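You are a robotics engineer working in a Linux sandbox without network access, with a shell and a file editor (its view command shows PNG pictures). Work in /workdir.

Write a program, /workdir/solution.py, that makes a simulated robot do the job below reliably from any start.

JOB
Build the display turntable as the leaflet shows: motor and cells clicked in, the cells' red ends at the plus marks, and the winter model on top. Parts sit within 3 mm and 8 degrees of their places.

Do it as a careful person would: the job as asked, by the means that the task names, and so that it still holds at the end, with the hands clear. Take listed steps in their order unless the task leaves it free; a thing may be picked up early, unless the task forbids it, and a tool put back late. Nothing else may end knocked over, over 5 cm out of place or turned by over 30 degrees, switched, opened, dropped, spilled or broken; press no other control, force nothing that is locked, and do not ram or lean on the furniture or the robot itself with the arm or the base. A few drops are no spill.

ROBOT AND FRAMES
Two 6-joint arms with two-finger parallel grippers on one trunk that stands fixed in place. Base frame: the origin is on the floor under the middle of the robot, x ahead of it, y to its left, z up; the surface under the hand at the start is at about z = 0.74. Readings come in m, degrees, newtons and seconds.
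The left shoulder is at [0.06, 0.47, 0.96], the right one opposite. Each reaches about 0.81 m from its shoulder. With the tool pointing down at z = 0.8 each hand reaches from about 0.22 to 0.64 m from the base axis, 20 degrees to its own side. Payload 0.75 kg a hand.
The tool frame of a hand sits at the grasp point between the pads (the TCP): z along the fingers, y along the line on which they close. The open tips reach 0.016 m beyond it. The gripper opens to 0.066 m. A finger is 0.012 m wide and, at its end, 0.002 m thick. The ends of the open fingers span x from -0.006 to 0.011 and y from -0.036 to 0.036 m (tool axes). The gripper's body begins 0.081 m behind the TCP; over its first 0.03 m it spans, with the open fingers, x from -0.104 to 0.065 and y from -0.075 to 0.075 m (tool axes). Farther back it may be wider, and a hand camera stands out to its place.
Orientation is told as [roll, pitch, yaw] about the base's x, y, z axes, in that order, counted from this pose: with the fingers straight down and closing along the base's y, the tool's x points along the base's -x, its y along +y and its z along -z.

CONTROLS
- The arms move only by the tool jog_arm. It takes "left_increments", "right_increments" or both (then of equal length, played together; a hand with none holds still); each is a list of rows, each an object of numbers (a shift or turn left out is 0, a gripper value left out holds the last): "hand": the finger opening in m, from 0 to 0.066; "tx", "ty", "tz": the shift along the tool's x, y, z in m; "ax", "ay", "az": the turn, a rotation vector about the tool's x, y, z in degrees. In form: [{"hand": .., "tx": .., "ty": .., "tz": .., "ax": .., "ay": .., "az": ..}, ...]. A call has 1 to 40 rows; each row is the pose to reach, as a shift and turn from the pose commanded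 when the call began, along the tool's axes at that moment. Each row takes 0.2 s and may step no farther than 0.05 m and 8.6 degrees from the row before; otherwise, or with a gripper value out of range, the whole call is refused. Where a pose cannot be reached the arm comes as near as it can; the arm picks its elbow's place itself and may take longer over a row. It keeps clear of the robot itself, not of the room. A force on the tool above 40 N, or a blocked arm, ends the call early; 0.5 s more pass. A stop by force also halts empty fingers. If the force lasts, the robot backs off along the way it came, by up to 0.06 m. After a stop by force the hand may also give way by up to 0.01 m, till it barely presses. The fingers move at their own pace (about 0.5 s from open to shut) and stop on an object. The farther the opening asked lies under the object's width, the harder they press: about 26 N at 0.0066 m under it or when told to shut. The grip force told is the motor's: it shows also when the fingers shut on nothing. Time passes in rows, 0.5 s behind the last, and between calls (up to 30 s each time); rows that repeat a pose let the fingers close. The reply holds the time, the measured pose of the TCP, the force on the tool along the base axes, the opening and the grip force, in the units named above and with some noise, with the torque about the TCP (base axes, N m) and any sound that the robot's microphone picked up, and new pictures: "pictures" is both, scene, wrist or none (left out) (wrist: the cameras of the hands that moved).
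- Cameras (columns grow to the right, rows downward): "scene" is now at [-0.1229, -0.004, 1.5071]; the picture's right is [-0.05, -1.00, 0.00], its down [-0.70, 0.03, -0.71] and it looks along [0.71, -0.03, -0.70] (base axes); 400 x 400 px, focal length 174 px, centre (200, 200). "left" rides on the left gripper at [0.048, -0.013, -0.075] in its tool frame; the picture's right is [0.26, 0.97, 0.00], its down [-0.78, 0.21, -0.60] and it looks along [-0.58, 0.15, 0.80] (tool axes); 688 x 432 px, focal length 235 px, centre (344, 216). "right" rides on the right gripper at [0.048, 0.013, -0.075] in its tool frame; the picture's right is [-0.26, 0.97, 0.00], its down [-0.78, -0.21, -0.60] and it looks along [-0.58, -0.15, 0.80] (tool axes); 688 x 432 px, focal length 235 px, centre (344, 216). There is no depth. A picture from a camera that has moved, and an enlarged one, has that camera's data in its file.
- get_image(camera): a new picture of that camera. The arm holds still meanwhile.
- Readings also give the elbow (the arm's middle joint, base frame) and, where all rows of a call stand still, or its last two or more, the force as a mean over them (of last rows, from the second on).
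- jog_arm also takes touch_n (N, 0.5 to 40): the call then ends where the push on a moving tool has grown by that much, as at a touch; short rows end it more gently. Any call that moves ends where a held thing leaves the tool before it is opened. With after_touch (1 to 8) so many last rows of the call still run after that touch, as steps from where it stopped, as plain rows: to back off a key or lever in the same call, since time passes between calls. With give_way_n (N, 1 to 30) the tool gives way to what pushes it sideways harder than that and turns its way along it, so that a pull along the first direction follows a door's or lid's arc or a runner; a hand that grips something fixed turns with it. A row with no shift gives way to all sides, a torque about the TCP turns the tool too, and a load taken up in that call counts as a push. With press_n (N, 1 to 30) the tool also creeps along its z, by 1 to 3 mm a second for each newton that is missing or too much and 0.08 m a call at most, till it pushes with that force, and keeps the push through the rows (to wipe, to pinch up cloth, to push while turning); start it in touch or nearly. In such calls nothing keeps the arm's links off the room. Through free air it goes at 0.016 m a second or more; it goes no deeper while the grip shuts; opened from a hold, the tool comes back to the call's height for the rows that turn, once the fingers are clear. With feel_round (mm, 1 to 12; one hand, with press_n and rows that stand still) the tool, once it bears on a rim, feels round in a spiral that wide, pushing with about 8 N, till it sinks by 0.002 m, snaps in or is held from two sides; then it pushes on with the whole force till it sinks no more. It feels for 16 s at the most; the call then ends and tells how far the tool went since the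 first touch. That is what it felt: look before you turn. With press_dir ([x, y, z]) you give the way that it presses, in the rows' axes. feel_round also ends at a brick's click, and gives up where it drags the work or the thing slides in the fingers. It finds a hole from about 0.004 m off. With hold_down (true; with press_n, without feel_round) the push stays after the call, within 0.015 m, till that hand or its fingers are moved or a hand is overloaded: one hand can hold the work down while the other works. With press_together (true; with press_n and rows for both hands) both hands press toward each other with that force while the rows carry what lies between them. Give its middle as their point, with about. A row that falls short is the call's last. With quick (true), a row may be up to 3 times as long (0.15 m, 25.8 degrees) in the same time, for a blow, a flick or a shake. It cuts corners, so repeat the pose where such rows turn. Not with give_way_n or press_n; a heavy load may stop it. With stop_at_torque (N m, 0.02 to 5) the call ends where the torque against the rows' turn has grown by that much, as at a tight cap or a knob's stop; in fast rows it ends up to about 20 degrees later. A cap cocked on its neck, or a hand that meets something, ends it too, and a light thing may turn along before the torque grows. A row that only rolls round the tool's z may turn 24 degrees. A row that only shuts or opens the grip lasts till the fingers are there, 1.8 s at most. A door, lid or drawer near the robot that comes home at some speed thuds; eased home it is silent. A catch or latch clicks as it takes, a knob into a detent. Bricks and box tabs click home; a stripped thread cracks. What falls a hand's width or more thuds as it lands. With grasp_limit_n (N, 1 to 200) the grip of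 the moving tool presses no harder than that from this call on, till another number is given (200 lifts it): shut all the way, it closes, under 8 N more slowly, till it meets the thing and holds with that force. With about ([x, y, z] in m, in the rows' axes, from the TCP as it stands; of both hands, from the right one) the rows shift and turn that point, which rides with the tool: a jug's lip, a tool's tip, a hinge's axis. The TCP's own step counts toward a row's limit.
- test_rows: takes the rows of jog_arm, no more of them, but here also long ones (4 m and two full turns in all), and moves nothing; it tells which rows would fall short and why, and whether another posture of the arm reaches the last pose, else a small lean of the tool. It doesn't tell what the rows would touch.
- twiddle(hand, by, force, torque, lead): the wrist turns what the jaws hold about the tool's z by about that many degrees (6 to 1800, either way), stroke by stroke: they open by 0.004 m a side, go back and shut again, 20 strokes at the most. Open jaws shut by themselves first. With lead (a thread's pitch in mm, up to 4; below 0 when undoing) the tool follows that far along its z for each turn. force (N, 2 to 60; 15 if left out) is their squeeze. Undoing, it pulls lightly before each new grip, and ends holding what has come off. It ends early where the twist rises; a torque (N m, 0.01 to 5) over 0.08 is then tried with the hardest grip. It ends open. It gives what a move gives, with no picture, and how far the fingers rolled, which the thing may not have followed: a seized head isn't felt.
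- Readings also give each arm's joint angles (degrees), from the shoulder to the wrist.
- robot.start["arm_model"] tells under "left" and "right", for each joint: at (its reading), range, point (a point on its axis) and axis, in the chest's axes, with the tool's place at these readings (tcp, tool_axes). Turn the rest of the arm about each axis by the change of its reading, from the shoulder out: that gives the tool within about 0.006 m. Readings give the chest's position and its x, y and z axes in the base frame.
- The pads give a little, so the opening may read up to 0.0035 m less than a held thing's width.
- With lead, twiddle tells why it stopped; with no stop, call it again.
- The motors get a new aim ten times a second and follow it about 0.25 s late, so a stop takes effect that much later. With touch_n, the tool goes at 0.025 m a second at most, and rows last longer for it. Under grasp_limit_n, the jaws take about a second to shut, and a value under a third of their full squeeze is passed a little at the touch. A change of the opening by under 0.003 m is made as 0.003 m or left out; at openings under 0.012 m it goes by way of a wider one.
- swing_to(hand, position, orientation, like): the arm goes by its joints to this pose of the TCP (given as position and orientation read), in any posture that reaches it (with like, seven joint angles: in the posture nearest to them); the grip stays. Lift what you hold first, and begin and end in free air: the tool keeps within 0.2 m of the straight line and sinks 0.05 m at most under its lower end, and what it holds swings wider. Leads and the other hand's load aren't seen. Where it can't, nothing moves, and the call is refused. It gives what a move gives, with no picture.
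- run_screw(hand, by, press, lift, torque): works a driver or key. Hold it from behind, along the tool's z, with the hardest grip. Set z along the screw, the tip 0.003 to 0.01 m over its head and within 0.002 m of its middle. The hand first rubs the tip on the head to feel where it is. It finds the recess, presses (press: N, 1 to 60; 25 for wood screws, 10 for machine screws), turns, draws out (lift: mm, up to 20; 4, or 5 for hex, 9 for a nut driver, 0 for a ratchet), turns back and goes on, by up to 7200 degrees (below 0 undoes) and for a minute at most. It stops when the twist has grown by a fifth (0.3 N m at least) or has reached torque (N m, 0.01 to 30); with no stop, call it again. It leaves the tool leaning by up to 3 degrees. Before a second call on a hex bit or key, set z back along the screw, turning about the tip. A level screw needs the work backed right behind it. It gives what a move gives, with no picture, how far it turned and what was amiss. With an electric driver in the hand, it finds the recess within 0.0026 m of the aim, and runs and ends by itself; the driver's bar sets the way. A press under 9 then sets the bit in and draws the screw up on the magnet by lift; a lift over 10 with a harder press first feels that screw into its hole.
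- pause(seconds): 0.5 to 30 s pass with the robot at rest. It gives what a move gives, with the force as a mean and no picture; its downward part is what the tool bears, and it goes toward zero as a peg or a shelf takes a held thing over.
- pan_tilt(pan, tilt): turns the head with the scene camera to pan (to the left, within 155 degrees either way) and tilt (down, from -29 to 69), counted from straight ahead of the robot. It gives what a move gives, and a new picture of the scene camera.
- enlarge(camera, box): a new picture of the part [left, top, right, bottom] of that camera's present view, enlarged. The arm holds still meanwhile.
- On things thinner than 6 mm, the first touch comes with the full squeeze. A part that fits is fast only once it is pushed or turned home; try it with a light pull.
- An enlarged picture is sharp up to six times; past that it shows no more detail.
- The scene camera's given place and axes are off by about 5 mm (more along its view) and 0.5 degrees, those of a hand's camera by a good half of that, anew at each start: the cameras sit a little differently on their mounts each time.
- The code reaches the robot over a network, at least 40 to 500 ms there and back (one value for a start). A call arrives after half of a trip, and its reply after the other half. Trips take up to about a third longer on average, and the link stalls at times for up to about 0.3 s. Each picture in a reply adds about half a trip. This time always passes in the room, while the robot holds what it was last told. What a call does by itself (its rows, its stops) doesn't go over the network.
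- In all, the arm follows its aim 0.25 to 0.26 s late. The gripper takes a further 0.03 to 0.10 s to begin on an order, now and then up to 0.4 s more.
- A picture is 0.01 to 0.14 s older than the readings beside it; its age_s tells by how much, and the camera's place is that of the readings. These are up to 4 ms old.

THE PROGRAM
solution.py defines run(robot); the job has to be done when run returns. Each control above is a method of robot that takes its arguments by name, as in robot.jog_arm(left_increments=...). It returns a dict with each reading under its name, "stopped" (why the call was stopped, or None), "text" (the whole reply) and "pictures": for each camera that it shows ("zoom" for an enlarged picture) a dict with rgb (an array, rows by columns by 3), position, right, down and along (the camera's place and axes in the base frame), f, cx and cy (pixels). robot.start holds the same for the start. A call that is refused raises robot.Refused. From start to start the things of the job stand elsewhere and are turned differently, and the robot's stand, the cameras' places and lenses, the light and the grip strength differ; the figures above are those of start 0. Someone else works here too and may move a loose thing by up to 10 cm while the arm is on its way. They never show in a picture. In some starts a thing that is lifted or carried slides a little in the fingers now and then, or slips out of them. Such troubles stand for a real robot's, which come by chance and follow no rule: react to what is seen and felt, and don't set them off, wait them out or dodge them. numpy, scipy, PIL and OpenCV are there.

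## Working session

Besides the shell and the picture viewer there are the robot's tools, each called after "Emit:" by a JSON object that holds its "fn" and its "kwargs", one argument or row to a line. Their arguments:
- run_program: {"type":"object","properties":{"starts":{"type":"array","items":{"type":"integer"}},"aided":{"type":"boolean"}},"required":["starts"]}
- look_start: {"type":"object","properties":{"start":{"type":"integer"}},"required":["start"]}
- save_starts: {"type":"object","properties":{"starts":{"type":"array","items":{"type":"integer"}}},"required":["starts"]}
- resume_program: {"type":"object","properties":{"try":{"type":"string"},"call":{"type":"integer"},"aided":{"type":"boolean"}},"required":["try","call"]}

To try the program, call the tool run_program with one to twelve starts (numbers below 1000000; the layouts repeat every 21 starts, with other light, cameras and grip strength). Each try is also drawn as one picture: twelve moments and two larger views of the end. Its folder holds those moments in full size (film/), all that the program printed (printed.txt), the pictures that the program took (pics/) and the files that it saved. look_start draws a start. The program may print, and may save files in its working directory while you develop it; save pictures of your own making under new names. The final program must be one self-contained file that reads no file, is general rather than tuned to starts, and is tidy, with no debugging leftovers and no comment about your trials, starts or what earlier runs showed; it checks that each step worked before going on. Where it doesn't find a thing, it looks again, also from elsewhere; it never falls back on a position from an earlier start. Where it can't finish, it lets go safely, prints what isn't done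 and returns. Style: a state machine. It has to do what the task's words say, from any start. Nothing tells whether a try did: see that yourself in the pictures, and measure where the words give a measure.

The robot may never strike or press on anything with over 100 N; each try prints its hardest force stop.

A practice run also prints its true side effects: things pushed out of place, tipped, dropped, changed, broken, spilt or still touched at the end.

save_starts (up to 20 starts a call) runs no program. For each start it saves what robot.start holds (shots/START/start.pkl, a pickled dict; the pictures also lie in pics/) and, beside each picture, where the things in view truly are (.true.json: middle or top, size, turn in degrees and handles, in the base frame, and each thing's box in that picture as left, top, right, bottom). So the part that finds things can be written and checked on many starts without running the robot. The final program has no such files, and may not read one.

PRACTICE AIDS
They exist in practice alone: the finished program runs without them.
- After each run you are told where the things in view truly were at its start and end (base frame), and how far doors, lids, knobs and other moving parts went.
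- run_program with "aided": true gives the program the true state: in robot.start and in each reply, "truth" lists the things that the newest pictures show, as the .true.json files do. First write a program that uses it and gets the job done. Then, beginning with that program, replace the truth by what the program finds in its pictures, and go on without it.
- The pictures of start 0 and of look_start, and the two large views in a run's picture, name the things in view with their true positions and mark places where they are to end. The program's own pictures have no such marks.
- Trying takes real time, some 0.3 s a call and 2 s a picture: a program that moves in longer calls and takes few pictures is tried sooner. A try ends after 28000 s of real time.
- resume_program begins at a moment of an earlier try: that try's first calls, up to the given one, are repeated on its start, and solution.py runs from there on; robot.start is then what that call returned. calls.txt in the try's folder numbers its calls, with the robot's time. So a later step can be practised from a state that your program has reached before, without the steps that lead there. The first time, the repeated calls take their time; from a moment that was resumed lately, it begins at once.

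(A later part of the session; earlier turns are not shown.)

```bash
cd /workdir; cat src/e_parts.py src/f_survey.py
```

```text
# ---------------------------------------------------------------- parts

PITCHES = -44, *range(-48, 49, 8), 44


def turns(axis, degrees):
    return [frame(rotation=turn(axis * angle * DEG)) for angle in degrees]


@dataclass
class Hold:
    """Where the fingers take a part, in its own frame and in millimetres; how far the hand may lean to seat it so."""
    width: float
    height: float
    lowest: float
    spins: tuple = (0,)
    cost: float = 0.
    lean: float = 24
    shifts: tuple = (0,)
    pitches: tuple = PITCHES

    @property
    def opening(self):
        return min(OPEN, (self.width + 12) * MM)

    def poses(self, pitch, roll=0.):
        """The grip frames, as deep as the lowest corner of the open fingers allows; from the side, just past the middle."""
        corner = 5 * abs(np.sin(pitch)) + self.opening / MM / 2 * abs(np.sin(roll))
        depth = min((self.height - self.lowest - corner) / np.cos(pitch) / np.cos(roll), 12) if abs(pitch) < 50 * DEG else 5.5
        lean = frame(Z * self.height * MM, turn(Y * pitch) @ TOOL_DOWN) @ frame(Z * depth * MM)
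        return [spot(shift, 0, 0, spin) @ lean for shift in self.shifts for spin in self.spins] if depth > 1.8 else []


@dataclass
class Grip:
    """A hold with the hand leaning in one way, and the turns of the part that it serves for."""
    hold: Hold
    pose: np.ndarray
    twins: list
    pitch: float
    cost: float


@dataclass(eq=False)
class Kind:
    """A sort of part, round about its axis.  Besides upright, it may come to rest tipped by the degrees in tumbles."""
    name: str
    shape: Shape
    cue: str
    count: int
    axis: np.ndarray
    holds: list
    tumbles: tuple = ()
    flips: tuple = (0,)
    weight: float = 0.
    blur: float = 0.
    creases: bool = False
    plain: float = .75
    gauged: bool = True

    def __post_init__(self):
        self.faint = .69 * self.plain
        self.radius = norm(self.shape.corners[:, :2]).max()
        self.middle = Z * (self.shape.corners[:, 2].max() + self.shape.corners[:, 2].min()) / 2

    @property
    def twins(self):
        """Turns that leave the part as it is, as far as they matter to the hand."""
        if self.axis is X:
            return turns(X, (0, -8, 8, -16, 16))
        return turns(Z, range(0, 360, 15) if self.axis is Z else (0,))

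    @property
    def grips(self):
        grips = []
        for hold in self.holds:
            for pitch, roll in itertools.product(hold.pitches, (0, 8, 16) if self.axis is X else (0,)):
                twins = turns(X, {roll, -roll}) if self.axis is X else self.twins
                cost = hold.cost + ((abs(pitch) + 1.5 * roll) / 10 + (pitch / 25) ** 2) * (hold.pitches is PITCHES)
                grips += [Grip(hold, pose, twins, pitch, cost) for pose in hold.poses(pitch * DEG, roll * DEG)]
        return sorted(grips, key=lambda grip: grip.cost)

    def aligned(self, pose, like):
        """Of the poses that look the same as this one, the nearest to another."""
        pose = max((pose @ flip for flip in turns(Z, self.flips)), key=lambda each: each[:3, 0] @ like[:3, 0])
        if self.axis is X:
            return pose @ frame(rotation=turn(X * np.arctan2(-pose[2, 1], pose[2, 2])))
        if self.axis is Z and pose[:3, 2] @ like[:3, 2] > 0:
            return frame(pose[:3, 3], turn(between(like[:3, 2], pose[:3, 2])) @ like[:3, :3])
        return pose

    def stance(self, tipped=0):
        """Its pose on the ground, tipped by so many degrees, with its middle over the origin."""
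        rotation = turn(Y * tipped * DEG)
        return frame(-np.r_[rotation[:2] @ self.middle, (self.shape.corners @ rotation[2]).min()], rotation)

    def round_from_above(self, pose):
        return self.axis is Z and abs(pose[2, 2]) > .99

    def lying(self, place, tipped=0):
        """The poses that it may have at this place on the ground."""
        stance = self.stance(tipped)
        return [flat(*place, yaw * DEG) @ stance for yaw in ((0,) if self.round_from_above(stance) else range(0, 360, 12))]

    def search(self, backdrop, poses, radius):
        return [search(backdrop, self.shape, poses, radius, self.blur, self.creases and poses[0][2, 2] < .9).pose]

    def fit(self, backdrop, pose, deviation):
        return fit(backdrop, self.shape, pose, pose, deviation, self.blur, creases=self.creases)

    def locate(self, backdrop, poses, radius, propped=False):
        """The best sighting near the poses: as they lie or, if it may be propped up, raised or tilted.

        From close by, the size of a plainly seen part tells its height."""
        deviation = spread([.1, .1, .1 if self.round_from_above(poses[0]) else 10], [10, 10, .05])
        level = max((self.fit(backdrop, pose, deviation) for pose in self.search(backdrop, poses, radius)), key=by_score)
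        raised = self.fit(backdrop, level.pose, np.maximum(deviation, spread(.1, 5)))
        close = norm(backdrop.view.pose[:3, 3] - level.pose[:3, 3]) < .2
        if close and self.gauged and raised.score > max(level.score - .04, self.plain) and \
                abs(raised.pose[2, 3] - level.pose[2, 3]) < 9 * MM:
            level = raised
        best = raised if raised.score > level.score + .08 else level
        tilted = self.fit(backdrop, best.pose, np.maximum(deviation, spread([8, 8, .1], 5)))
        best = tilted if tilted.score > best.score + (1 - self.plain) / 2 else best
        pose = best.pose if propped and best.pose[2, 3] > level.pose[2, 3] - 4 * MM else level.pose
        return Sighting(self.aligned(pose, pose), best.score)

    def recognise(self, backdrop, place, radius, propped=False):
        """The best sighting near a place on the ground, in whatever stance."""
        proper = self.locate(backdrop, self.lying(place), radius, propped)
        if proper.score > .85 or not self.tumbles:
            return proper
        tumbled = max((self.locate(backdrop, self.lying(place, each), radius, propped) for each in self.tumbles), key=by_score)
        return tumbled if tumbled.score > proper.score + .1 else proper


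class Model(Kind):
    def __post_init__(self):
        super().__post_init__()
        self.markings = Camouflage(self.shape)

    def search(self, backdrop, poses, radius):
        return self.markings.search(backdrop, poses, radius)

    def fit(self, backdrop, pose, deviation):
        return self.markings.fit(backdrop, pose, deviation)


class Motor(Kind):
    def locate(self, backdrop, poses, radius, propped=False):
        """Its edges are weak, so the brass also has to be just where it is expected."""
        sighting = super().locate(backdrop, poses, radius, propped)
        drawing = backdrop.including(self.shape, sighting.pose)
        seen, expected = warm(backdrop.view.image[drawing.owner > 0]), drawing.paint[drawing.owner > 0] == PAINT['brass']
        wrong, overlap = (seen != expected).sum() / (seen.size + 1), (seen & expected).sum() / ((seen | expected).sum() + 9)
        return replace(sighting, score=sighting.score - 1.5 * max(wrong - .1, 0) + .15 * overlap)


def by_score(sighting):
    return sighting.score


ACROSS, LENGTHWISE, NEVER = (0, 180), (90, 270), -1


def askew(angles, *degrees):
    return [angle + side * each for each in degrees for angle in angles for side in (1, -1)]


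BASE = Kind('base', base_shape(), 'dark', 1, None, [Hold(8, 42, 33, range(0, 360, 20))], weight=4)
PLATTER = Kind('platter', platter_shape(), 'felt', 1, Z, [Hold(36, 31, 24.5)], weight=1.5)
MODEL = Model('model', model_shape(), 'winter', 1, None,
              [Hold(50, 33, 24, LENGTHWISE), Hold(54, 33, 24, askew(LENGTHWISE, 20), 6, NEVER)],
              weight=.5, plain=.62, gauged=False)
LARGE_GEAR = Kind('large gear', gear_shape(28.85, 9, 4.3, 'white'), 'white', 1, Z,
                  [Hold(18, 11.5, 6.8, lean=16), Hold(18, 12, 6.2, cost=4, lean=NEVER)], (180,), blur=MM)
SMALL_GEAR = Kind('small gear', gear_shape(17.6, 7, 3.2, 'yellow'), 'yellow', 1, Z,
                  [Hold(14, 11.5, 6.8, lean=16), Hold(14, 12, 6.2, cost=4, lean=NEVER)], (180,), blur=MM)
CELL = Kind('cell', cell_shape(), 'green', 2, X,
            [Hold(14, 0, -5.2, ACROSS), Hold(50, 0, -5.5, LENGTHWISE, 2, NEVER),
             Hold(14, 0, -5.2, ACROSS, 4, NEVER, (-9, 9, -17, 17)), Hold(15, 0, -5.5, askew(ACROSS, 22), 5, NEVER),
             Hold(14, 0, -2.7, ACROSS, 7, NEVER, (0, -9, 9, -17, 17))], blur=.5 * MM)
ROLLER = Kind('roller', roller_shape(), 'orange', 3, X,
              [Hold(18, 0, -5.2, ACROSS), Hold(19, 0, -7, LENGTHWISE + ACROSS, 2, NEVER),
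               Hold(19, 0, -7, askew(ACROSS, 30, 60), 5, NEVER),
               Hold(19, 0, -2.7, range(0, 360, 30), 8, NEVER)],
              (55,), ACROSS, blur=.25 * MM, creases=True, plain=.68)
MOTOR = Motor('motor', motor_shape(), 'brass', 1, Z,
             [Hold(24, 15, 10.5), Hold(24, 11, 2, cost=3, lean=NEVER),
              Hold(24, 9, 0, cost=12, lean=NEVER, pitches=askew([0], 56, 64, 72, 88, 104, 120))],
             (90, 132), blur=.8 * MM, creases=True, plain=.62, gauged=False)
SMALL = (CELL, MOTOR, LARGE_GEAR, SMALL_GEAR, ROLLER)


@dataclass(eq=False)
class Step:
    """One part's seat in the base's frame.  Coming down, the part first can touch at the entry, and is guided lower down."""
    kind: Kind
    seat: np.ndarray
    entry: float
    guided: float
    clicks: bool = False

    @property
    def seats(self):
        return [self.seat @ flip @ twin for flip in turns(Z, self.kind.flips) for twin in self.kind.twins]


STEPS = [*(Step(CELL, spot(0, y, 8.6), 12.7 * MM, 8.5 * MM, clicks=True) for y in BAYS),
         Step(MOTOR, spot(*RING, .5), 6.4 * MM, 3.5 * MM, clicks=True),
         Step(LARGE_GEAR, spot(0, 0, 18), 32 * MM, 26 * MM),
         Step(SMALL_GEAR, spot(*POST, 18), 15 * MM, 10 * MM),
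         *(Step(ROLLER, spot(0, 0, 0, degrees) @ spot(72, 0, 27), 12.4 * MM, 4 * MM) for degrees in FORKS),
         Step(PLATTER, spot(0, 0, 18), 19 * MM, 4 * MM),
         Step(MODEL, spot(0, 0, 39), 16 * MM, 10 * MM)]
COVER = STEPS[-2]


@dataclass(eq=False)
class Thing:
    kind: Kind
    pose: np.ndarray
    score: float = 1.

    @property
    def body(self):
        return self.kind.shape, self.pose

    @property
    def middle(self):
        return carry(self.pose, self.kind.middle)


# ---------------------------------------------------------------- the table

CORNER, EXTENT = np.array([.17, .60]), (690, 1240)
UNKNOWN = .03  # The height that is assumed for an unknown thing.


def disc(radius):
    return cv2.getStructuringElement(cv2.MORPH_ELLIPSE, (2 * int(radius) + 1,) * 2)


def averaged(image, radius, inner=0):
    """The mean over a disc or a ring round each pixel."""
    ring = disc(radius) > (np.pad(disc(inner), radius - inner) if inner else 0)
    return cv2.filter2D(image, -1, ring / ring.sum())


def table_points(table):
    columns, rows = np.meshgrid(*map(np.arange, EXTENT))
    return np.dstack([CORNER[0] + columns * MM, CORNER[1] - rows * MM, np.full(rows.shape, table)])


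def mosaic(robot, table, correction):
    """The table as the scene camera sees it, put together from enlargements and redrawn as from straight above."""
    picture = robot.pan_tilt(pan=0, tilt=48)['pictures']['scene']
    gains = grey_gains(picture['rgb'])
    whole = View(picture, shifted(camera_pose(picture), correction), gains)
    view, points = overhead(whole.pose[:3, 3], table, CORNER, EXTENT), table_points(table)
    pixels = whole.project(points)
    coarse = sample(whole.image, pixels)
    total, weights = coarse * 1e-3, np.full(EXTENT[::-1], 1e-3)
    size, wanted = whole.size[0] * max(whole.f / 900, 1 / 6), pixels[::10, ::10].reshape(-1, 2)
    wanted = wanted[whole.inside(wanted, 1)]
    bands = int(np.ptp(wanted[:, 1]) / (size - 2)) + 1
    borders = np.linspace(wanted[:, 1].min(), wanted[:, 1].max(), bands + 1)
    for top, first, last in zip(np.linspace(borders[0], borders[-1] - size, bands), borders, borders[1:]):
        across = wanted[(wanted[:, 1] >= first) & (wanted[:, 1] <= last), 0]
        for left in np.linspace(across.min(), across.max() - size, int(np.ptp(across) / (size - 2)) + 1):
            corner = np.clip([left, top], 0, whole.size - size)
            picture = robot.enlarge(camera='scene', box=np.r_[corner, corner + size].tolist())['pictures']['zoom']
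            tile = View(picture, shifted(camera_pose(picture), correction), gains)
            pixels = tile.project(points)
            weight, fine = np.clip(np.minimum(pixels, tile.size - 1 - pixels).min(2), 0, 15), sample(tile.image, pixels)
            total += fine * (weight[..., None] * np.median((coarse[weight > 0] + 1) / (fine[weight > 0] + 1), 0))
            weights += weight
    view.image = evened(total / weights[..., None])
    return view


def from_above(view, table):
    """The table as a hand's camera sees it, redrawn as from straight above and blank where it is not seen."""
    above, pixels = overhead(view.pose[:3, 3], table, CORNER, EXTENT), view.project(table_points(table))
    hidden = cv2.dilate((Drawing(view, []).nearness > 0).astype(np.uint8), disc(8))
    image, shown = sample(view.image, pixels), view.inside(pixels) & (sample(hidden, pixels) == 0)
    image[~shown] = np.median(image[shown], 0)
    above.image = evened(image)
    return above


def evened(image):
    """The picture with the table's own slow shading and tint taken out."""
    u, v = np.meshgrid(*(np.linspace(-1, 1, n) for n in image.shape[1::-1]))
    terms = np.dstack([u ** i * v ** j for i in range(3) for j in range(4)])
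    some, logs = terms[::8, ::8], np.log(cv2.blur(image, (5, 5))[::8, ::8] + 1)
    ground = np.median(logs, (0, 1))
    for tolerance in (.4, .25, .15, .12):
        miss = logs - ground
        plain = (np.abs(miss.mean(2)) < tolerance) & (np.ptp(miss, axis=2) < tolerance / 4)
        factors = np.linalg.solve(some[plain].T @ some[plain] + np.eye(12), some[plain].T @ (logs[plain] - 5))
        ground = 5 + some @ factors
    return (image * PAINTS['table'] / np.exp(5 + terms @ factors)).astype(np.float32)


class Survey:
    """Finds the things on the table, and the clutter between them, in a view from above."""

    def __init__(self, view, table, doubted):
        self.view, self.table, self.doubted = view, table, doubted
        self.known, self.base, self.leaflet = [], None, 0.
        smooth = cv2.GaussianBlur(view.image, (0, 0), 1) + 4
        self.level = smooth.mean(2) / PAINTS['table'][0]
        self.tint = smooth / smooth.mean(2, keepdims=True) - 1
        self.grain = np.abs(cv2.GaussianBlur(np.log(self.level), (0, 0), 3) - np.log(self.level))
        self.warm = warm(smooth) * 1.
        self.open = np.ones(self.level.shape, bool)

    def take_stock(self, done):
        """The platter, and all parts but those of the steps done."""
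        things = self.find(PLATTER, 1)
        self.base = None if COVER in done else next(iter(self.find(BASE, 1)), None)
        self.leaflet = self.find_leaflet()
        self.open &= self.leaflet == 0
        if self.base:
            self.open |= self.silhouette(self.base)
            self.explain([Thing(step.kind, self.base.pose @ step.seat) for step in done], 3)
        for kind in (MODEL, LARGE_GEAR, CELL, ROLLER, SMALL_GEAR, MOTOR):
            things += self.find(kind, kind.count - sum(step.kind is kind for step in done))
        if self.base:
            self.open &= ~self.silhouette(self.base)
        return things

    def explain(self, things, margin=1):
        for thing in things:
            self.known.append(thing.body)
            self.open &= ~self.silhouette(thing, margin)

    def silhouette(self, thing, margin=1):
        return cv2.dilate((Drawing(self.view, [thing.body]).nearness > 0).astype(np.uint8), disc(margin)) > 0

    def ground(self, place):
        """The height of what a thing at this place lies on."""
        in_base = self.base and norm(place[:2] - self.base.pose[:2, 3]) < BASE.radius - .008
        return self.table + FLOOR * bool(in_base)

    def cue(self, kind):
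        """How much the surroundings of each pixel look like this kind; also the height at which they do."""
        if kind is BASE:
            dark = (self.open & (self.level < .45)) * 1.
            return averaged(dark, 98, 80) - averaged(dark, 116, 103), .012
        if kind is MODEL:
            alike, radius, height = np.clip(self.grain / .06, 0, 1) * (norm(self.tint) < .15) * (self.level > .4), 35, .03
        else:
            tint = COLOURS[PAINT[kind.cue]] / COLOURS[PAINT[kind.cue]].mean() - 1
            along = self.tint @ tint / (tint @ tint)
            aside = norm(self.tint - along[..., None] * tint) / norm(tint)
            alike = np.clip(3 * along - 1.2, 0, 1) * np.clip(2 - 4 * aside / np.maximum(along, .1), 0, 1) * (along < 2.5)
            radius, height = {PLATTER: (80, .021), MOTOR: (5, .021), CELL: (9, .009)}.get(kind, (.8 * kind.radius / MM, .009))
        strength = averaged(alike * self.open, radius)
        if kind is MOTOR:  # A fallen one may hide its pinion, and the wooden rests have the pinion's colour.
            grainy = np.clip(self.grain / .06, 0, 1) * self.open
            lone = averaged(grainy, 14) - 5 * averaged(grainy, 34, 24)
            strength = np.maximum(strength, lone / 2) * (1 - averaged(self.warm, 20)) ** 3
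        return strength, height

    def find(self, kind, count):
        """Tries the likeliest spots for so many things of a kind, and keeps those whose shape fits best."""
        if not count:
            return []
        strength, height = self.cue(kind)
        radius = {MODEL: .048, BASE: .025, PLATTER: .025, CELL: .022, MOTOR: .02}.get(kind, .014)
        found, kept = [], []
        for _ in range(count + 5):
            _, best, _, pixel = cv2.minMaxLoc(strength)
            if best < .12 or sum(thing.score > .8 for thing in kept) >= count:
                break
            cv2.circle(strength, pixel, int(min(kind.radius / MM + 5, 22 + .6 * kind.radius / MM)), 0, -1)
            ground = self.ground(self.view.on_level(np.array(pixel), self.table + FLOOR + height))
            place = self.view.on_level(np.array(pixel), ground + height) - Z * height
            backdrop = Drawing(self.view.around(place + Z * height, kind.radius + radius + .035), self.known)
            sighting = kind.recognise(backdrop, place, radius)
            doubts = sum(other is kind and norm(where[:2] - sighting.pose[:2, 3]) < .015 for other, where in self.doubted)
            found.append(Thing(kind, sighting.pose, sighting.score - .1 * doubts))
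            kept = []
            for thing in sorted(found, key=by_score, reverse=True):
                if thing.score > .5 and len(kept) < count and all(norm(thing.middle - other.middle) > .012 for other in kept):
                    kept.append(thing)
        self.explain(kept)
        return kept

    def foreground(self):
        """What is neither table nor one of the things."""
        odd = (norm(self.tint) > .045) | (self.grain > .07) | (self.level < .4)
        unexplained = cv2.erode(self.open.astype(np.uint8), disc(4))
        odd = cv2.morphologyEx(odd.astype(np.uint8) & unexplained, cv2.MORPH_CLOSE, disc(2))
        return cv2.morphologyEx(ndimage.binary_fill_holes(odd).astype(np.uint8), cv2.MORPH_OPEN, disc(4))

    def find_leaflet(self):
        """Heights of what stands at the far side, taken as a card that leans back from its foot."""
        _, labels, stats, _ = cv2.connectedComponentsWithStats(self.foreground())
        wide = [label for label in np.unique(labels[:, -20:]) if label and
                stats[label, cv2.CC_STAT_AREA] > 5000 and stats[label, cv2.CC_STAT_LEFT] > EXTENT[0] / 2]
        behind = np.maximum.accumulate(cv2.dilate(np.isin(labels, wide).astype(np.uint8), disc(4)), axis=1)
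        return np.minimum(np.cumsum(behind, axis=1) * 2 * MM, .3)

    def clutter(self):
        """Heights of everything but the things: the wooden rests are low, anything else may not be."""
        wooden = cv2.blur(self.warm, (25, 25)) > .2
        odd, tops = self.foreground(), self.view.project(table_points(self.table + .01))
        return np.maximum(self.leaflet, odd * np.where(wooden, .011 * sample(odd, tops), UNKNOWN)).astype(np.float32)
```

```bash
cd /workdir; cat src/g_plan.py; sed -n 1,330p src/h_builder.py
```

```text
# ---------------------------------------------------------------- planning

def finger_cloud(gap):
    """Points on the outside of the fingers in the grip frame."""
    points = []
    for back in (0, 3, 6, 10, 15, 21, 28, 36, 45, 60, 76):
        low, high = -5 - .355 * back, 5 + min(.2 * back, 11)
        for x, share in zip(np.linspace(low, high, 5 + back // 6), np.linspace(0, 1, 5 + back // 6)):
            points += [(x, side * (gap / MM / 2 + y), -back) for side in (1, -1)
                       for y in (.1 * back, 1.5 + (.28 + .17 * share) * back)]
    return np.array(points) * MM


def hand_cloud(gap):
    """The fingers' points, and more that lie a little outside the hand's body."""
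    points = []
    for (low, high), half, back in (((-38, 22), 62, 70), ((25, 70), 36, 74), ((-110, 64), 77, 88)):
        points += [(x, y, -back) for x in np.linspace(low, high, 8) for y in np.linspace(-half, half, 9)]
    return np.r_[finger_cloud(gap), np.array(points) * MM]


class Relief:
    """The heights of what stands on the table, widened by several margins (in millimetres)."""

    def __init__(self, things, clutter, table):
        self.table = table
        self.tops = np.maximum(heights([thing.body for thing in things], table, CORNER, EXTENT)[0], clutter)
        self.tops[-1], self.tops[:, -1] = .3, .3  # Anything may stand beyond the surveyed part of the table.
        self.widened = {margin: table + cv2.dilate(self.tops, disc(margin)) for margin in (1, 3, 6)}
        self.widened[18] = table + cv2.dilate(self.tops, np.ones((37, 37)))
        self.distances = cv2.distanceTransform((self.tops < 2 * MM).astype(np.uint8), cv2.DIST_L2, 5) * MM

    @staticmethod
    def at(layer, points):
        columns, rows = np.clip(np.round((points[:, :2] - CORNER) * (1, -1) / MM).astype(int), 0, np.array(EXTENT) - 1).T
        return layer[rows, columns]

    def room(self, points, margin):
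        """How far the lowest of the points is above what lies under it."""
        return (points[:, 2] - self.at(self.widened[margin], points)).min()

    def tightness(self, points):
        return next((cost for margin, cost in ((6, 0), (3, 1.5), (1, 5)) if self.room(points, margin) > .5 * MM), np.inf)

    def free(self, places):
        """The distance from each place to the nearest thing."""
        return self.at(self.distances, places)


def off_way(places, start, end):
    """The level distances of places from the straight way between two others."""
    way, places = (end - start)[..., :2], (places - start)[..., :2]
    share = np.clip((places * way).sum(-1) / np.maximum(norm(way) ** 2, 1e-9), 0, 1)
    return norm(places - share[..., None] * way)


def easiest(arm, poses, gap, relief, offset=0., limit=np.inf):
    """Of these poses of the hand the one that the arm takes with the most ease and room: its cost and index."""
    cloud, best = hand_cloud(gap), (limit, None)
    for stretch, index in sorted((arm.stretch(pose), index) for index, pose in enumerate(poses)):
        pose, cost = poses[index], (max(stretch - .55, 0) / .025) ** 2 + max(.3 - stretch, 0) / .025
        if stretch > .593 or cost >= best[0]:
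            continue
        cost += relief.tightness(carry(pose, cloud) + offset)
        cost += 4 * sum(norm(difference(pose, failed) / spread(14, 12)) < 1 for failed in arm.failed_picks)
        joints = arm.solve(pose) if cost < best[0] else None
        if joints is not None and arm.solve(shifted(pose, Z * .05), joints) is not None:
            spare = np.minimum(joints - arm.limits[:, 0], arm.limits[:, 1] - joints)
            cost += abs(joints[5]) / 5 + abs(joints[3]) / (45 * DEG) + max(3 - joints[4] / (15 * DEG), 0)
            cost += np.maximum(1 - spare / (12 * DEG), 0).sum() * 3
            if cost < best[0] and spare.min() > .6 * DEG:
                best = cost, index
    return best if best[1] is not None else (np.inf, None)


@dataclass
class Plan:
    """How one arm takes a thing to one of its targets."""
    cost: float
    arm: Arm
    grip: Grip
    pick: np.ndarray


def plan_move(arms, thing, relief, targets=(), seating=False, offset=0.):
    """The cheapest plan that takes the thing up and, if there are targets, to one of them; or None."""
    best, sunken = None, relief.table - carry(thing.pose, thing.kind.shape.corners)[:, 2].min()
    for grip, arm in itertools.product(thing.kind.grips, arms):
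        limit = (best.cost if best else np.inf) - grip.cost
        if limit <= 0:
            break
        if seating and abs(grip.pitch) > grip.hold.lean:
            continue
        picks = [thing.pose @ twin @ grip.pose for twin in grip.twins]
        cost, index = easiest(arm, picks, grip.hold.opening, relief, offset + Z * max(sunken, 0), limit)
        if targets and cost < limit:
            places = [target @ grip.pose for target in targets]
            cost += easiest(arm, places, (grip.hold.width + 7) * MM, relief, 0., limit - cost)[0]
        if cost < limit:
            best = Plan(grip.cost + cost, arm, grip, picks[index])
    return best


# ---------------------------------------------------------------- the state machine

class State(enum.Enum):
    (SURVEY, CALIBRATE, CHOOSE, SEARCH, FETCH, GRASP, DRAG, SET_DOWN, CARRY, LINE_UP, SEAT, PRESS, CHECK, INSPECT,
     RECOVER, GIVE_UP, DONE) = range(17)


@dataclass
class Job:
    """A thing to be taken to its step's seat or, without a step, to a spot on the table."""
    thing: Thing
    plan: Plan
    step: Step = None
    spot: np.ndarray = None
    tipped: float = 0.
    gripped: bool = False
    seat: np.ndarray = None
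    goal: np.ndarray = None
    aside: np.ndarray = None
    tries: int = 0
    rescues: int = 0
    misses: list = field(default_factory=list)

    @property
    def arm(self):
        return self.plan.arm

    @property
    def kind(self):
        return self.thing.kind

    def count_try(self):
        self.tries += 1
        if self.tries > 40:
            raise Trouble(f'no headway is made with the {self.kind.name}')


def spot_poses(thing, place, tipped=0):
    """The ways in which a thing may be set down at a place; the base keeps its direction."""
    yaws = [heading(thing.pose[:3, 0])] if thing.kind is BASE else np.radians(range(0, 360, 15))
    return [flat(*place, yaw) @ thing.kind.stance(each) for yaw in yaws for each in {tipped, -tipped}]


def first(options):
    return next(filter(None, options), None)


def grid(xs, ys, height):
    return np.array([(x, y, height) for x in xs for y in ys])


class Builder:
    def __init__(self, robot):
        self.robot = robot
        self.left, self.right = self.arms = [Arm(robot, side) for side in ('left', 'right')]
        self.calibration = Calibration(self.arms, .74)
        self.correction, self.base_in_scene, self.calibrated = np.zeros(3), None, False
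        self.loose, self.clutter, self.doubted = [], 0., []
        self.done, self.clicked, self.job = [], [], None
        self.inspected = False

    def run(self):
        """Goes from state to state; gives up after too many attempts with the same number of parts in place."""
        state, attempts = State.SURVEY, [0] * (len(STEPS) + 1)
        while state is not State.DONE:
            attempts[len(self.done)] += state in (State.SURVEY, State.CHOOSE, State.RECOVER)
            if max(attempts) > 45:
                state = State.GIVE_UP
            try:
                state = getattr(self, state.name.lower())()
            except (Trouble, self.robot.Refused, *BAD_DATA) as trouble:
                print(f'{state.name.lower()}: {trouble}')
                state = State.DONE if state is State.GIVE_UP else State.RECOVER

    # What is known

    @property
    def table(self):
        return self.calibration.table

    @property
    def base(self):
        return self.calibration.base

    @property
    def to_do(self):
        return [step for step in STEPS if step not in self.done]

    def seated(self, base, but=None):
        return [Thing(step.kind, base @ step.seat) for step in self.done if step is not but]

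    @property
    def things(self):
        return self.loose + self.seated(self.base) + [Thing(BASE, self.base)]

    def relief(self, without=()):
        things = [thing for thing in self.things if thing not in without and thing.kind not in without]
        return Relief(things, self.clutter, self.table)

    def explain_clutter(self, thing):
        """An unknown thing where the hands have now found a part was that part."""
        there = norm(table_points(self.table) - thing.middle) < thing.kind.radius + .035
        self.clutter = self.clutter * ~(there & np.isclose(self.clutter, UNKNOWN))

    def clear_above(self, pose):
        """The hand's pose, raised till the fingers can open and shut over the things there."""
        cloud = np.concatenate([finger_cloud(gap) for gap in np.linspace(0, OPEN, 7)])
        return shifted(pose, Z * max(9 * MM - Relief(self.things, 0., self.table).room(carry(pose, cloud), 6), 0))

    def carried(self, arm):
        job = self.job
        return [Thing(job.kind, arm.pose @ arm.held)] if job and job.gripped and job.arm is arm else []

    def grounds(self, pose):
        """The heights on which a thing at this place may lie."""
        gap = apart(pose, self.base) - BASE.radius
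        return self.table + np.array([0] * int(gap > -.008) + [8, 16, 24, 32, 40] * int(gap < .008)) * MM

    def agrees(self, surveyed, distance):
        """Whether the survey has the base about where the hands saw it last."""
        return norm(difference(self.base, surveyed) / spread(8, distance / MM)) < 1

    def align_survey(self, surveyed):
        """Shifts all that the survey has found, so that its base is where the hands see it."""
        shift = difference(self.base, surveyed)[3:]
        self.correction = self.correction + shift
        for thing in self.loose:
            thing.pose = shifted(thing.pose, shift)
        self.clutter = ndimage.shift(self.clutter, (-shift[1] / MM, shift[0] / MM), order=0, mode='nearest')
        return State.CHOOSE

    # Moving about

    def park(self, arm):
        pose = frame((.28, .5 * arm.sign, 1.03), TOOL_DOWN)
        if norm(arm.pose[:3, 3] - pose[:3, 3]) > .04:
            self.cross(arm, pose)

    def travel(self, arm, pose, gap=None):
        self.park(self.right if arm is self.left else self.left)
        self.cross(arm, pose, gap)

    def cross(self, arm, pose, gap=None):
        """Up, across over everything on the way, and down to the pose."""
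        relief, cloud = self.relief(), hand_cloud(OPEN)
        for thing in self.carried(arm):
            corners = carry(arm.held, thing.kind.shape.corners)
            cloud = np.r_[cloud, corners, (corners + arm.held[:3, 3]) / 2]
        way = [arm.camera(joints) @ arm.grip_in_camera for joints in [arm.joints] + arm.line(pose)]
        level = min(max(each[2, 3] - relief.room(carry(each, cloud), 18) for each in way) + .018, self.table + .17)
        arm.rise(level)
        above = next((shifted(pose, Z * step) for step in np.arange(level - pose[2, 3], 4 * MM, -5 * MM)
                      if arm.solve(shifted(pose, Z * step)) is not None), None)
        if above is not None:
            arm.move(above, gap)
        arm.move(pose, gap, .03 if above is None else .01)

    def tour(self, arm, target, outlooks):
        """Takes the hand to each outlook on the target that it reaches: a turn, a distance short of it and a height."""
        outward = unit((target - arm.shoulder) * (1, 1, 0))
        relief, cloud = self.relief(), hand_cloud(OPEN)
        for swing, back, height in outlooks:
            back = max(back, (target - arm.shoulder) @ outward - .64)
            facing = turn(Z * (heading(outward) + (np.clip(swing, -50, 50) if back > .09 else swing) * DEG)) @ TOOL_DOWN
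            for lean in range(0, 33, 4):
                pose = frame(target + Z * height - outward * back, turn(np.cross(outward, Z) * lean * DEG) @ facing)
                if arm.stretch(pose) < .585 and arm.solve(pose) is not None and relief.room(carry(pose, cloud), 18) > .015:
                    self.travel(arm, pose, OPEN)
                    yield
                    break

    def let_go(self, arm):
        arm.load = 0.
        arm.relax()
        arm.grip(np.clip(arm.gap + 8 * MM, 16 * MM, OPEN))
        self.job.gripped, arm.held = False, np.eye(4)
        arm.rise(arm.pose[2, 3] + .045)

    def abandon_job(self):
        """Lowers what is still in the hand till it bears, and lets go of it."""
        job = self.job
        if job.gripped and job.arm.gap > 3 * MM and job.kind is not BASE:
            pose = self.carried(job.arm)[0].pose
            with contextlib.suppress(Trouble):
                job.arm.sink(shifted(pose, Z * (self.table - pose[2, 3])), 3 * MM, 5 * MM, np.inf)
        self.let_go(job.arm)
        self.job = None

    # Looking with the hands

    def sight_base(self, arm, unchecked=()):
        """Fits the base, or the platter on it, in the hand's view and feeds the calibration; gives the base as this hand sees it.

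        The parts of the unchecked steps are expected in their seats, but not relied on."""
        if COVER in unchecked:
            return self.base
        view, covered = arm.look(), COVER in self.done
        shape, lift = (PLATTER.shape, COVER.seat) if covered else (BASE.shape, np.eye(4))

        def backdrop(base):
            others = self.seated(base, but=COVER) + [Thing(step.kind, base @ step.seat) for step in unchecked]
            return Drawing(view, [thing.body for thing in others + self.carried(arm) + [Thing(BASE, base)] * covered])

        def match(base, radius, yaws=(0,)):
            pose = search(backdrop(base), shape, [base @ twist @ lift for twist in turns(Z, yaws)], radius).pose
            for _ in range(2):
                sighting = fit(backdrop(pose @ inverse(lift)), shape, pose, pose, spread(5, 15))
                pose = sighting.pose
            pose = COVER.kind.aligned(pose, base) @ inverse(lift) if covered else pose
            return replace(sighting, pose=pose, score=sighting.score * (sighting.count > 80))

        best = match(self.base, .012)
        if best.score < .78:
            moved = match(self.base, .06)
            level = flat(*moved.pose[:2, 3], self.base[2, 3], heading(self.base[:3, 0]))
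            turned = moved if covered else match(level, .008, range(0, 360, 5))
            best = max(best, moved, turned, key=by_score)
        if best.score < .6:
            raise Trouble('the base is not where it was')
        if not self.calibration.update(arm, view, best) and best.score > .68:
            self.calibration.base_moved(best.pose)
            self.calibration.update(arm, view, best)
        return arm.camera(arm.joints) @ inverse(view.pose) @ best.pose

    def look_round_base(self, arm):
        for _ in self.tour(arm, self.base[:3, 3], ((0, .06, .11), (80, .03, .1), (-80, .03, .1), (160, 0, .11), (0, .14, .09))):
            self.sight_base(arm)

    def sight_fingers(self, arm):
        """Finds the fingers' ends in the hand's own view, and with them how its camera is mounted."""
        for yaw in (0, -50, 50):
            self.travel(arm, frame((.3, .35 * arm.sign, .96), turn(Z * yaw * DEG) @ TOOL_DOWN), OPEN)
            view, shape = arm.look(), fingertips_shape(arm.gap)
            view.screens = []
            backdrop, expected = Drawing(view, []), view.pose @ arm.grip_in_camera
            starts = [search(backdrop, shape, [shifted(expected, view.pose[:3, 2] * depth * MM)], .012, level=False).pose
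                      for depth in range(-12, 13, 4)]
            sighting = max((fit(backdrop, shape, start, expected, spread(.1, 4)) for start in starts), key=by_score)
            if sighting.score > .85:
                arm.grip_in_camera = inverse(view.pose) @ sighting.pose
                arm.mount = TIPS @ inverse(arm.grip_in_camera)
                return
        raise Trouble(f'the {arm.side} fingers are not seen')

    @staticmethod
    def close_view(arm, thing, margin):
        """A view enlarged on a thing, so far that it and a margin round it just fit."""
        distance = norm(thing.middle - arm.camera(arm.joints)[:3, 3])
        return arm.look(thing.middle, np.clip(.85 * distance / (thing.kind.radius + margin), 1, 2.2))

    def sight_loose(self, arm, thing, radius):
        """The pose of a thing that is expected within the radius of where it was seen: flat on the ground, if that fits."""
        kind = thing.kind
        if kind is BASE:
            return self.sight_base(arm)
        view = self.close_view(arm, thing, radius + .01)
        backdrop = Drawing(view, [other.body for other in self.seated(self.base) + [Thing(BASE, self.base)]])
        places = [np.r_[thing.middle[:2], ground] for ground in self.grounds(thing.pose)]
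        guesses = [flat(*places[0], heading(thing.pose[:3, 0])) @ kind.stance(), thing.pose]
        propped = self.relief(without=[thing]).free(thing.middle[None])[0] < kind.radius + .012
        best = Sighting(thing.pose, 0.)
        for guess in guesses[:1 + (norm(difference(*guesses) / spread(3, 2)) > 1)]:
            swings = range(-36, 37, 12) if radius > .01 and not kind.round_from_above(guess) else (0,)
            poses = [nudged(guess, np.r_[Z * swing * DEG, 0, 0, 0]) for swing in swings]
            sighting = kind.locate(backdrop, poses, radius, propped)
            best = sighting if sighting.score > best.score + .06 else best
        for place in places:
            if best.score < kind.plain:
                sighting = kind.recognise(backdrop, place, max(radius, .012), propped)
                best = sighting if sighting.score > best.score + .06 else best
        if best.score < kind.faint:
            self.doubted.append((kind, thing.pose[:3, 3]))
            raise Trouble(f'the {kind.name} is not where it was seen')
        return kind.aligned(best.pose, thing.pose)

    def sight_held(self, arm):
        """Measures how the part sits between the fingers, where it can only slide along the pads or turn on them."""
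        thing = self.carried(arm)[0]
        view = self.close_view(arm, thing, .02)
        view.pose = inverse(arm.grip_in_camera)
        backdrop = Drawing(view, [])

        def likelihood(sighting):
            return sighting.score - norm(difference(sighting.pose, arm.held) / spread(200, 50))

        best = thing.kind.fit(backdrop, arm.held, spread([.3, .5, .3], [3, .1, 2]))
        for slide, tip in ((0, 0), (4, 0), (-4, 0), (0, 12), (0, -12), (8, 0), (-8, 0), (0, 24), (0, -24)):
            start = shifted(frame(rotation=turn(Y * tip * DEG)) @ arm.held, X * slide * MM)
            sighting = thing.kind.fit(backdrop, start, spread([.3, 5, .3], [3, .1, 2]))
            best = sighting if likelihood(sighting) > likelihood(best) + .04 else best
            if best.score > thing.kind.plain:
                break
        if best.score < thing.kind.faint:
            raise Trouble(f'the {thing.kind.name} is not seen in the hand')
        arm.held = best.pose

    def check_grip(self):
        job = self.job
        if abs(job.arm.gap / MM - (job.plan.grip.hold.width - 1.3)) > 3.5 + 4 * (job.kind is MODEL):
            raise Trouble(f'the {job.kind.name} is not in the fingers')

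    def sits(self, arm, step, base):
        """Whether the hand's camera sees the step's part in its seat."""
        kind, thing = step.kind, Thing(step.kind, base @ step.seat)
        view = self.close_view(arm, thing, .02)
        backdrop = Drawing(view, [other.body for other in self.seated(base, but=step) + [Thing(BASE, base)]])
        if kind is PLATTER:
            sighting, room = kind.fit(backdrop, kind.search(backdrop, [thing.pose], .012)[0], spread(3, 5)), 3.5 * MM
        else:
            sighting, room = kind.fit(backdrop, thing.pose, spread([.3, .3, 4], [3, 3, .3])), 2.2 * MM
        miss = difference(kind.aligned(sighting.pose, thing.pose), thing.pose)
        tilt = norm(miss[:2]) * kind.radius
        seen = sighting.score > kind.faint and sighting.count >= 40
        return seen and norm(miss[3:]) < room and tilt < 3 * MM and abs(miss[2]) < 5 * DEG

    def not_in_place(self, arm, steps):
        """Those of the steps whose parts are not seen in their seats from any side."""
        outlooks = [(swing, .01, .085 + .045 * (COVER in self.done)) for swing in (0, 90, -90, 160)]
        for _ in self.tour(arm, self.base[:3, 3], outlooks):
            base = self.sight_base(arm, steps)
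            steps = [step for step in steps if not self.sits(arm, step, base)]
            if not steps:
                break
        return steps

    # Choosing what to do

    def awkwardness(self, places):
```

```bash
cd /workdir; sed -n 331,700p src/h_builder.py
```

```text
        """How far a base there stands beyond where both arms work on it with upright hands."""
        return np.maximum(*(norm((places - arm.shoulder)[..., :2]) - reach for arm, reach in zip(self.arms, (.505, .575))))

    def base_job(self):
        """Slides the base within easy reach, after clearing its way of small parts."""
        base, start = Thing(BASE, self.base), self.base[:3, 3]
        small = [thing for thing in self.loose if thing.kind in SMALL and apart(thing.pose, base.pose) > BASE.radius]
        relief = self.relief(without=(BASE, *SMALL))
        places = grid(np.arange(.28, .5, .005), np.arange(-.1, .16, .005), self.table)
        passage = np.min([relief.free(start + share * (places - start)) for share in np.linspace(.1, 1, 10)], 0)
        passable = (passage > min(BASE.radius + .01, relief.free(start[None])[0] - .002)) & (relief.free(places) > BASE.radius + .008)
        in_way = [off_way(thing.middle, start, places) < min(BASE.radius + thing.kind.radius + .014, norm((thing.middle - start)[:2]) - MM)
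                  for thing in small]
        cost = np.maximum(self.awkwardness(places), 0) + .012 * np.sum(in_way, 0) + .1 * np.maximum(BASE.radius + .03 - relief.free(places), 0)
        best = np.argmin(np.where(passable, cost, np.inf))
        if not passable[best] or self.awkwardness(places[best]) > self.awkwardness(start) - .02:
            return None
        for thing, blocks in zip(small, in_way):
            if blocks[best]:
                return self.staging_job(thing, (start, places[best]))
        plan = plan_move(self.arms, base, relief, spot_poses(base, places[best]))
        return plan and Job(base, plan, spot=places[best])

    def step_job(self, step, things):
        """Seats the handiest of the things; failing that brings one nearer, or clears the way to one."""
        seats, jobs = [self.base @ seat for seat in step.seats], []
        for thing in things:
            plan = plan_move(self.arms, thing, self.relief(without=[thing]), seats, seating=True)
            jobs += [Job(thing, plan, step)] if plan else []
        if jobs:
            return min(jobs, key=lambda job: job.plan.cost)
        things = sorted(things, key=lambda thing: norm(thing.middle - self.left.shoulder))
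        return first(make(thing) for make in (self.staging_job, self.clearing_job) for thing in things)

    def free_spots(self, thing, arm, way=None):
        """Free spots on the table beside a way, first those near the thing, this arm and the one that is to seat it."""
        places = grid(np.arange(.26, .6, .01), np.arange(-.5, .5, .01), self.table)
        room = self.relief(without=[thing]).free(places)
        room = np.minimum(room, off_way(places, *(way or [self.base[:3, 3]] * 2)) - BASE.radius - .01)
        own, other = (norm((places - each.shoulder)[:, :2]) for each in (arm, self.left if thing.kind in SMALL else self.right))
        cost = 4 * np.maximum(np.abs(other - .43) - .1, 0) + 6 * np.maximum(own - .62, 0)
        cost += norm((places - thing.middle)[:, :2]) + 3 * np.maximum(thing.kind.radius + .04 - room, 0)
        cost[room < thing.kind.radius + .018] = np.inf
        while np.isfinite(cost.min()):
            place = places[cost.argmin()]
            yield place
            cost[norm(places - place) < .035] = np.inf

    def staging_job(self, thing, way=None):
        """Takes a thing to a free spot.  A fallen motor is turned till it can drop on its foot, else laid on its side."""
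        relief = self.relief(without=[thing])
        lift = plan_move(self.arms, thing, relief)
        places = list(itertools.islice(self.free_spots(thing, lift.arm, way), 30)) if lift else []
        fallen = thing.kind is MOTOR and thing.pose[2, 2] < .5
        for tipped, place in itertools.product((24, 90) if fallen else (0,), places):
            plan = plan_move(self.arms, thing, relief, spot_poses(thing, place, tipped))
            if plan:
                return Job(thing, plan, spot=place, tipped=tipped)
        return None

    def clearing_job(self, thing):
        """Moves away a neighbour that keeps the hand from the thing."""
        for other in sorted(self.loose, key=lambda other: apart(other.pose, thing.pose) - other.kind.radius)[:5]:
            lift = other is not thing and plan_move(self.arms, thing, self.relief(without=[thing, other]))
            if lift:
                return self.staging_job(other, (thing.middle, carry(lift.pick, -Z * .15)))
        return None

    def targets(self):
        job = self.job
        return [self.base @ seat for seat in job.step.seats] if job.step else spot_poses(job.thing, job.spot, job.tipped)

    def handiest(self, targets):
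        """The index of the target to which the hand brings the part most easily, as it holds it now."""
        arm = self.job.arm
        poses = [target @ inverse(arm.held) for target in targets]
        upright = np.argsort([pose[2, 2] for pose in poses])
        relief = self.relief()
        for lift in (0, 3 * MM, 10 * MM):
            _, index = easiest(arm, [poses[index] for index in upright], arm.gap + 8 * MM, relief, Z * lift)
            if index is not None:
                return upright[index]
        raise Trouble(f'the {self.job.kind.name} cannot be put in place as it is held')

    # The states

    def survey(self):
        for arm in self.arms:
            self.park(arm)
        survey = Survey(mosaic(self.robot, self.table, self.correction), self.table, self.doubted)
        self.loose, self.clutter = survey.take_stock(self.done), survey.clutter()
        base = survey.base and survey.base.pose
        platter = next((thing for thing in self.loose if thing.kind is PLATTER), None)
        if base is None and platter and self.calibrated:
            felt = survey.view.project(carry(platter.pose, Z * .021))
            platter.pose = frame(survey.view.on_level(felt, (self.base @ STEPS[-1].seat)[2, 3]) - Z * .021)
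            if COVER in self.done:
                self.loose.remove(platter)
                base = shifted(self.base, (platter.pose - self.base)[:3, 3] * (1, 1, 0))
            elif apart(platter.pose, self.base) < BASE.radius:
                base = self.base
        if base is None:
            raise Trouble('the base is not found')
        earlier, self.base_in_scene = self.base_in_scene, shifted(base, -self.correction)
        if self.calibrated and (self.agrees(base, .012) or apart(earlier, self.base_in_scene) < 3 * MM):
            return self.align_survey(base)
        self.calibration.base_moved(base)
        return State.CALIBRATE

    def calibrate(self):
        """Both hands look at the base from all sides.  If it is far from where the survey had it, it may have been moved."""
        surveyed = self.base
        if not self.calibrated:
            for arm in self.arms:
                self.sight_fingers(arm)
            self.calibration = Calibration(self.arms, self.table)
            self.calibration.base_moved(surveyed)
        for arm in self.arms[::-1]:
            self.look_round_base(arm)
        self.calibrated = True
        return self.align_survey(surveyed) if self.agrees(surveyed, .02) else State.SURVEY

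    def choose(self):
        self.job, self.left.clicked, self.right.clicked = None, False, False
        if not self.to_do:
            return State.DONE
        step = self.to_do[0]
        things = [thing for thing in self.loose if thing.kind is step.kind]
        if step is COVER and not self.inspected:
            return State.INSPECT
        if not things:
            return State.SEARCH
        if COVER not in self.done and self.awkwardness(self.base[:3, 3]) > .035:
            self.job = self.base_job()
        self.job = self.job or self.step_job(step, things)
        if not self.job:
            raise Trouble(f'the {step.kind.name} cannot be taken where it lies')
        return State.FETCH

    def search(self):
        """Looks with the hands for a part that the scene camera does not show: in its seat, then all over the table."""
        step = self.to_do[0]
        if not step.clicks and not self.not_in_place(self.right, [step]):
            self.done.append(step)
            return State.CHOOSE
        targets = [self.base[:3, 3], *grid((.32, .55), (.4, .13), self.table), *grid((.32, .55), (-.13, -.4), self.table)]
        for target, arm in zip(targets, [self.left] * 5 + [self.right] * 4):
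            for _ in self.tour(arm, target, ((0, .06, .19), (160, -.04, .19))):
                survey = Survey(from_above(arm.look(), self.table), self.table, self.doubted)
                survey.base = Thing(BASE, self.base)
                survey.known.append(survey.base.body)
                survey.explain(self.loose + self.seated(self.base), 4)
                found = survey.find(step.kind, 1)
                if found:
                    self.loose += found
                    self.explain_clutter(found[0])
                    return State.CHOOSE
        raise Trouble(f'no {step.kind.name} is found')

    def fetch(self):
        """Brings the hand over the thing, looks at it, and plans the grip anew."""
        job = self.job
        arm, thing, expected = job.arm, job.thing, job.thing.pose
        job.count_try()
        self.travel(arm, shifted(self.clear_above(job.plan.pick), Z * .03), OPEN)
        thing.pose = self.sight_loose(arm, thing, .025)
        for step in self.to_do:
            if step.kind is job.kind and apart(self.base @ step.seat, thing.pose) < .008 and \
                    self.sits(arm, step, self.sight_base(arm, [step])):
                self.loose.remove(thing)
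                job.step, arm.clicked = step, False
                return State.PRESS
        near = norm(difference(thing.pose, expected) / spread(15, 12)) < 1
        if not near:
            self.explain_clutter(thing)
        offset = (expected - thing.pose)[:3, 3] * (1, 1, 0) * near
        relief = self.relief(without=[BASE if job.kind is BASE else thing])
        plan = plan_move([arm], thing, relief, self.targets(), job.step is not None, offset)
        if not plan and not near:
            return State.CHOOSE
        job.plan = plan or replace(job.plan, pick=thing.pose @ inverse(expected) @ job.plan.pick)
        if norm(difference(job.plan.pick, arm.pose)[:3]) > 20 * DEG:
            self.travel(arm, shifted(self.clear_above(job.plan.pick), Z * .005))
        return State.GRASP

    def grasp(self):
        job = self.job
        arm, thing, grip = job.arm, job.thing, job.plan.grip
        job.count_try()
        arm.settle(self.clear_above(job.plan.pick), 2 * MM, 3 * MM)
        expected, thing.pose = thing.pose, self.sight_loose(arm, thing, .008)
        pick = job.plan.pick = thing.pose @ inverse(expected) @ job.plan.pick
        change = norm(difference(thing.pose, expected) / spread(8, 4))
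        if change > 1:
            return State.FETCH if change > 2.5 else State.GRASP
        arm.grip(grip.hold.opening)
        arm.sink(pick, -7 * MM, 6 * MM)
        if arm.sink(pick) > 3.5 * MM:
            raise Trouble(f'the fingers do not get down round the {job.kind.name}')
        arm.settle(pick, 1.5 * MM, 1.8 * MM)
        arm.grip(0.)
        self.check_grip()
        planned = inverse(grip.pose)
        arm.held = nudged(planned, difference(inverse(arm.pose) @ pick @ planned, planned) * (0, 1, 0, 1, 0, 1))
        job.gripped, job.tries, arm.load, arm.clicked = True, 0, job.kind.weight, False
        if job.kind is BASE:
            return State.DRAG
        self.loose.remove(thing)
        arm.rise(arm.pose[2, 3] + .015)
        self.check_grip()
        return State.CARRY if job.step else State.SET_DOWN

    def drag(self):
        """Slides the base by its spindle."""
        job, start = self.job, self.job.arm.pose
        job.arm.move(shifted(start, (job.spot - self.base[:3, 3]) * (1, 1, 0)), stride=.01)
        self.calibration.base_moved(shifted(self.base, (job.arm.pose - start)[:3, 3]))
        self.let_go(job.arm)
        for arm in sorted(self.arms, key=lambda arm: arm is not job.arm):
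            self.look_round_base(arm)
        return State.CHOOSE

    def set_down(self):
        job, targets = self.job, self.targets()
        arm, goal = job.arm, targets[self.handiest(targets)]
        self.travel(arm, shifted(goal, Z * .015) @ inverse(arm.held))
        self.check_grip()
        if arm.sink(goal, 6 * MM, guided=4 * MM) > 8 * MM:
            raise Trouble(f'something is under the {job.kind.name}')
        self.let_go(arm)
        self.loose.append(Thing(job.kind, goal))
        return State.CHOOSE

    def carry(self):
        """Brings the part over its seat."""
        job = self.job
        job.seat = job.step.seats[self.handiest(self.targets())]
        self.travel(job.arm, shifted(self.base @ job.seat, Z * (job.step.entry + .01)) @ inverse(job.arm.held))
        return State.LINE_UP

    def line_up(self):
        """Sees the part and the base together and sets the goal; after misses it lies on a spiral round the seat."""
        job, arm = self.job, self.job.arm
        job.count_try()
        self.check_grip()
        self.sight_held(arm)
        seat = (self.base if job.step is COVER else self.sight_base(arm)) @ job.seat
        # A part that bore too high or too low lies farther along the camera's ray than it seems, or less far.
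        ray, count = seat[:3, 3] + Z * job.step.entry - arm.camera(arm.joints)[:3, 3], len(job.misses)
        lengths = [miss for miss in job.misses if -2 * MM < miss < 3.5 * MM]
        aside = .8 * MM * max(count - 2, 0) ** .5 * turn(Z * count * 137.5 * DEG) @ X
        job.aside = aside + ray / ray[2] * (np.mean(lengths) if lengths else 0)
        job.goal = shifted(seat, job.aside)
        hover = shifted(job.goal, Z * (job.step.entry + 6 * MM))
        miss = norm(arm.miss(hover) / spread(4, 7))
        if miss > 2.5:
            return State.CARRY
        arm.settle(hover, 2 * MM)
        return State.LINE_UP if miss > 1 else State.SEAT

    def seat(self):
        job, arm, step = self.job, self.job.arm, self.job.step
        height = arm.sink(job.goal, 4 * MM, guided=step.guided)
        if height > step.guided and not arm.clicked:
            job.misses.append(height + job.aside[2] - step.entry)
            arm.nudge(shifted(job.goal, Z * (step.entry + 6 * MM)), MM)
            if len(job.misses) > 10:
                raise Trouble(f'the {job.kind.name} does not go into its seat')
            return State.LINE_UP
        if step.clicks:
            arm.press(22)
        self.let_go(arm)
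        return State.PRESS

    def press(self):
        """Presses on a part that is to click with the fingers' ends, harder each time, till it does."""
        job, arm, step = self.job, self.job.arm, self.job.step
        for force in (27, 36, 46) if step.clicks else ():
            if arm.clicked:
                break
            seat = self.sight_base(arm, [step]) @ step.seat
            top, facing = carry(seat, Z * step.kind.shape.corners[:, 2].max()), arm.pose[:3, :3]
            upright = frame(top, turn(between(facing[:, 2], -Z)) @ facing)
            goal = upright if arm.stretch(upright) < .593 else frame(top, facing)
            arm.move(shifted(goal, Z * .015), 5 * MM, .01)
            if arm.sink(goal, 6 * MM, guided=6 * MM) < 9 * MM:
                arm.press(force)
            arm.rise(top[2] + .04)
        return State.CHECK

    def check(self):
        """A click shows that a part is home; any other has to be seen in its seat."""
        arm, step = self.job.arm, self.job.step
        arm.rise(self.clear_above(arm.pose)[2, 3])
        arm.grip(OPEN)
        if step.clicks and arm.clicked:
            self.clicked.append(step)
        elif not self.sits(arm, step, self.sight_base(arm, [step])) and self.not_in_place(arm, [step]):
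            return self.take_back([step])
        self.done.append(step)
        return State.CHOOSE

    def inspect(self):
        """Looks at all that lies loose in the base before the platter covers it."""
        amiss = self.not_in_place(self.right, [step for step in self.done if step not in self.clicked])
        self.inspected = not amiss
        return self.take_back(amiss)

    def take_back(self, steps):
        """The parts of these steps are not in place; they are first looked for at their seats."""
        for step in steps:
            print(f'the {step.kind.name} does not sit in its seat')
            self.loose.append(Thing(step.kind, self.base @ step.seat))
        self.done = [step for step in self.done if step not in steps]
        return State.CHOOSE

    def recover(self):
        """Puts down what is still in the hand, then looks at the table anew."""
        job = self.job
        if job:
            job.arm.wait()
            if job.step and job.step.clicks and job.arm.clicked:
                self.let_go(job.arm)
                return State.CHECK
            if not job.gripped:
                job.arm.failed_picks.append(job.plan.pick)
            elif job.arm.gap > 3 * MM and job.kind is not BASE and job.rescues < 3:
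                job.spot = next(itertools.islice(self.free_spots(job.thing, job.arm), 2 * job.rescues, None), None)
                job.step, job.rescues = None, job.rescues + 1
                if job.spot is not None:
                    return State.SET_DOWN
            self.abandon_job()
        return State.SURVEY

    def give_up(self):
        print('Not done:', ', '.join(step.kind.name for step in self.to_do))
        if self.job:
            self.abandon_job()
        return State.DONE


def run(robot):
    builder = Builder(robot)
    builder.run()
    for step in builder.done:
        if step.clicks and step not in builder.clicked:
            print(f'The {step.kind.name} is in its seat, but was not heard to click.')
    for arm in builder.arms:
        with contextlib.suppress(Trouble, robot.Refused):
            builder.park(arm)
```

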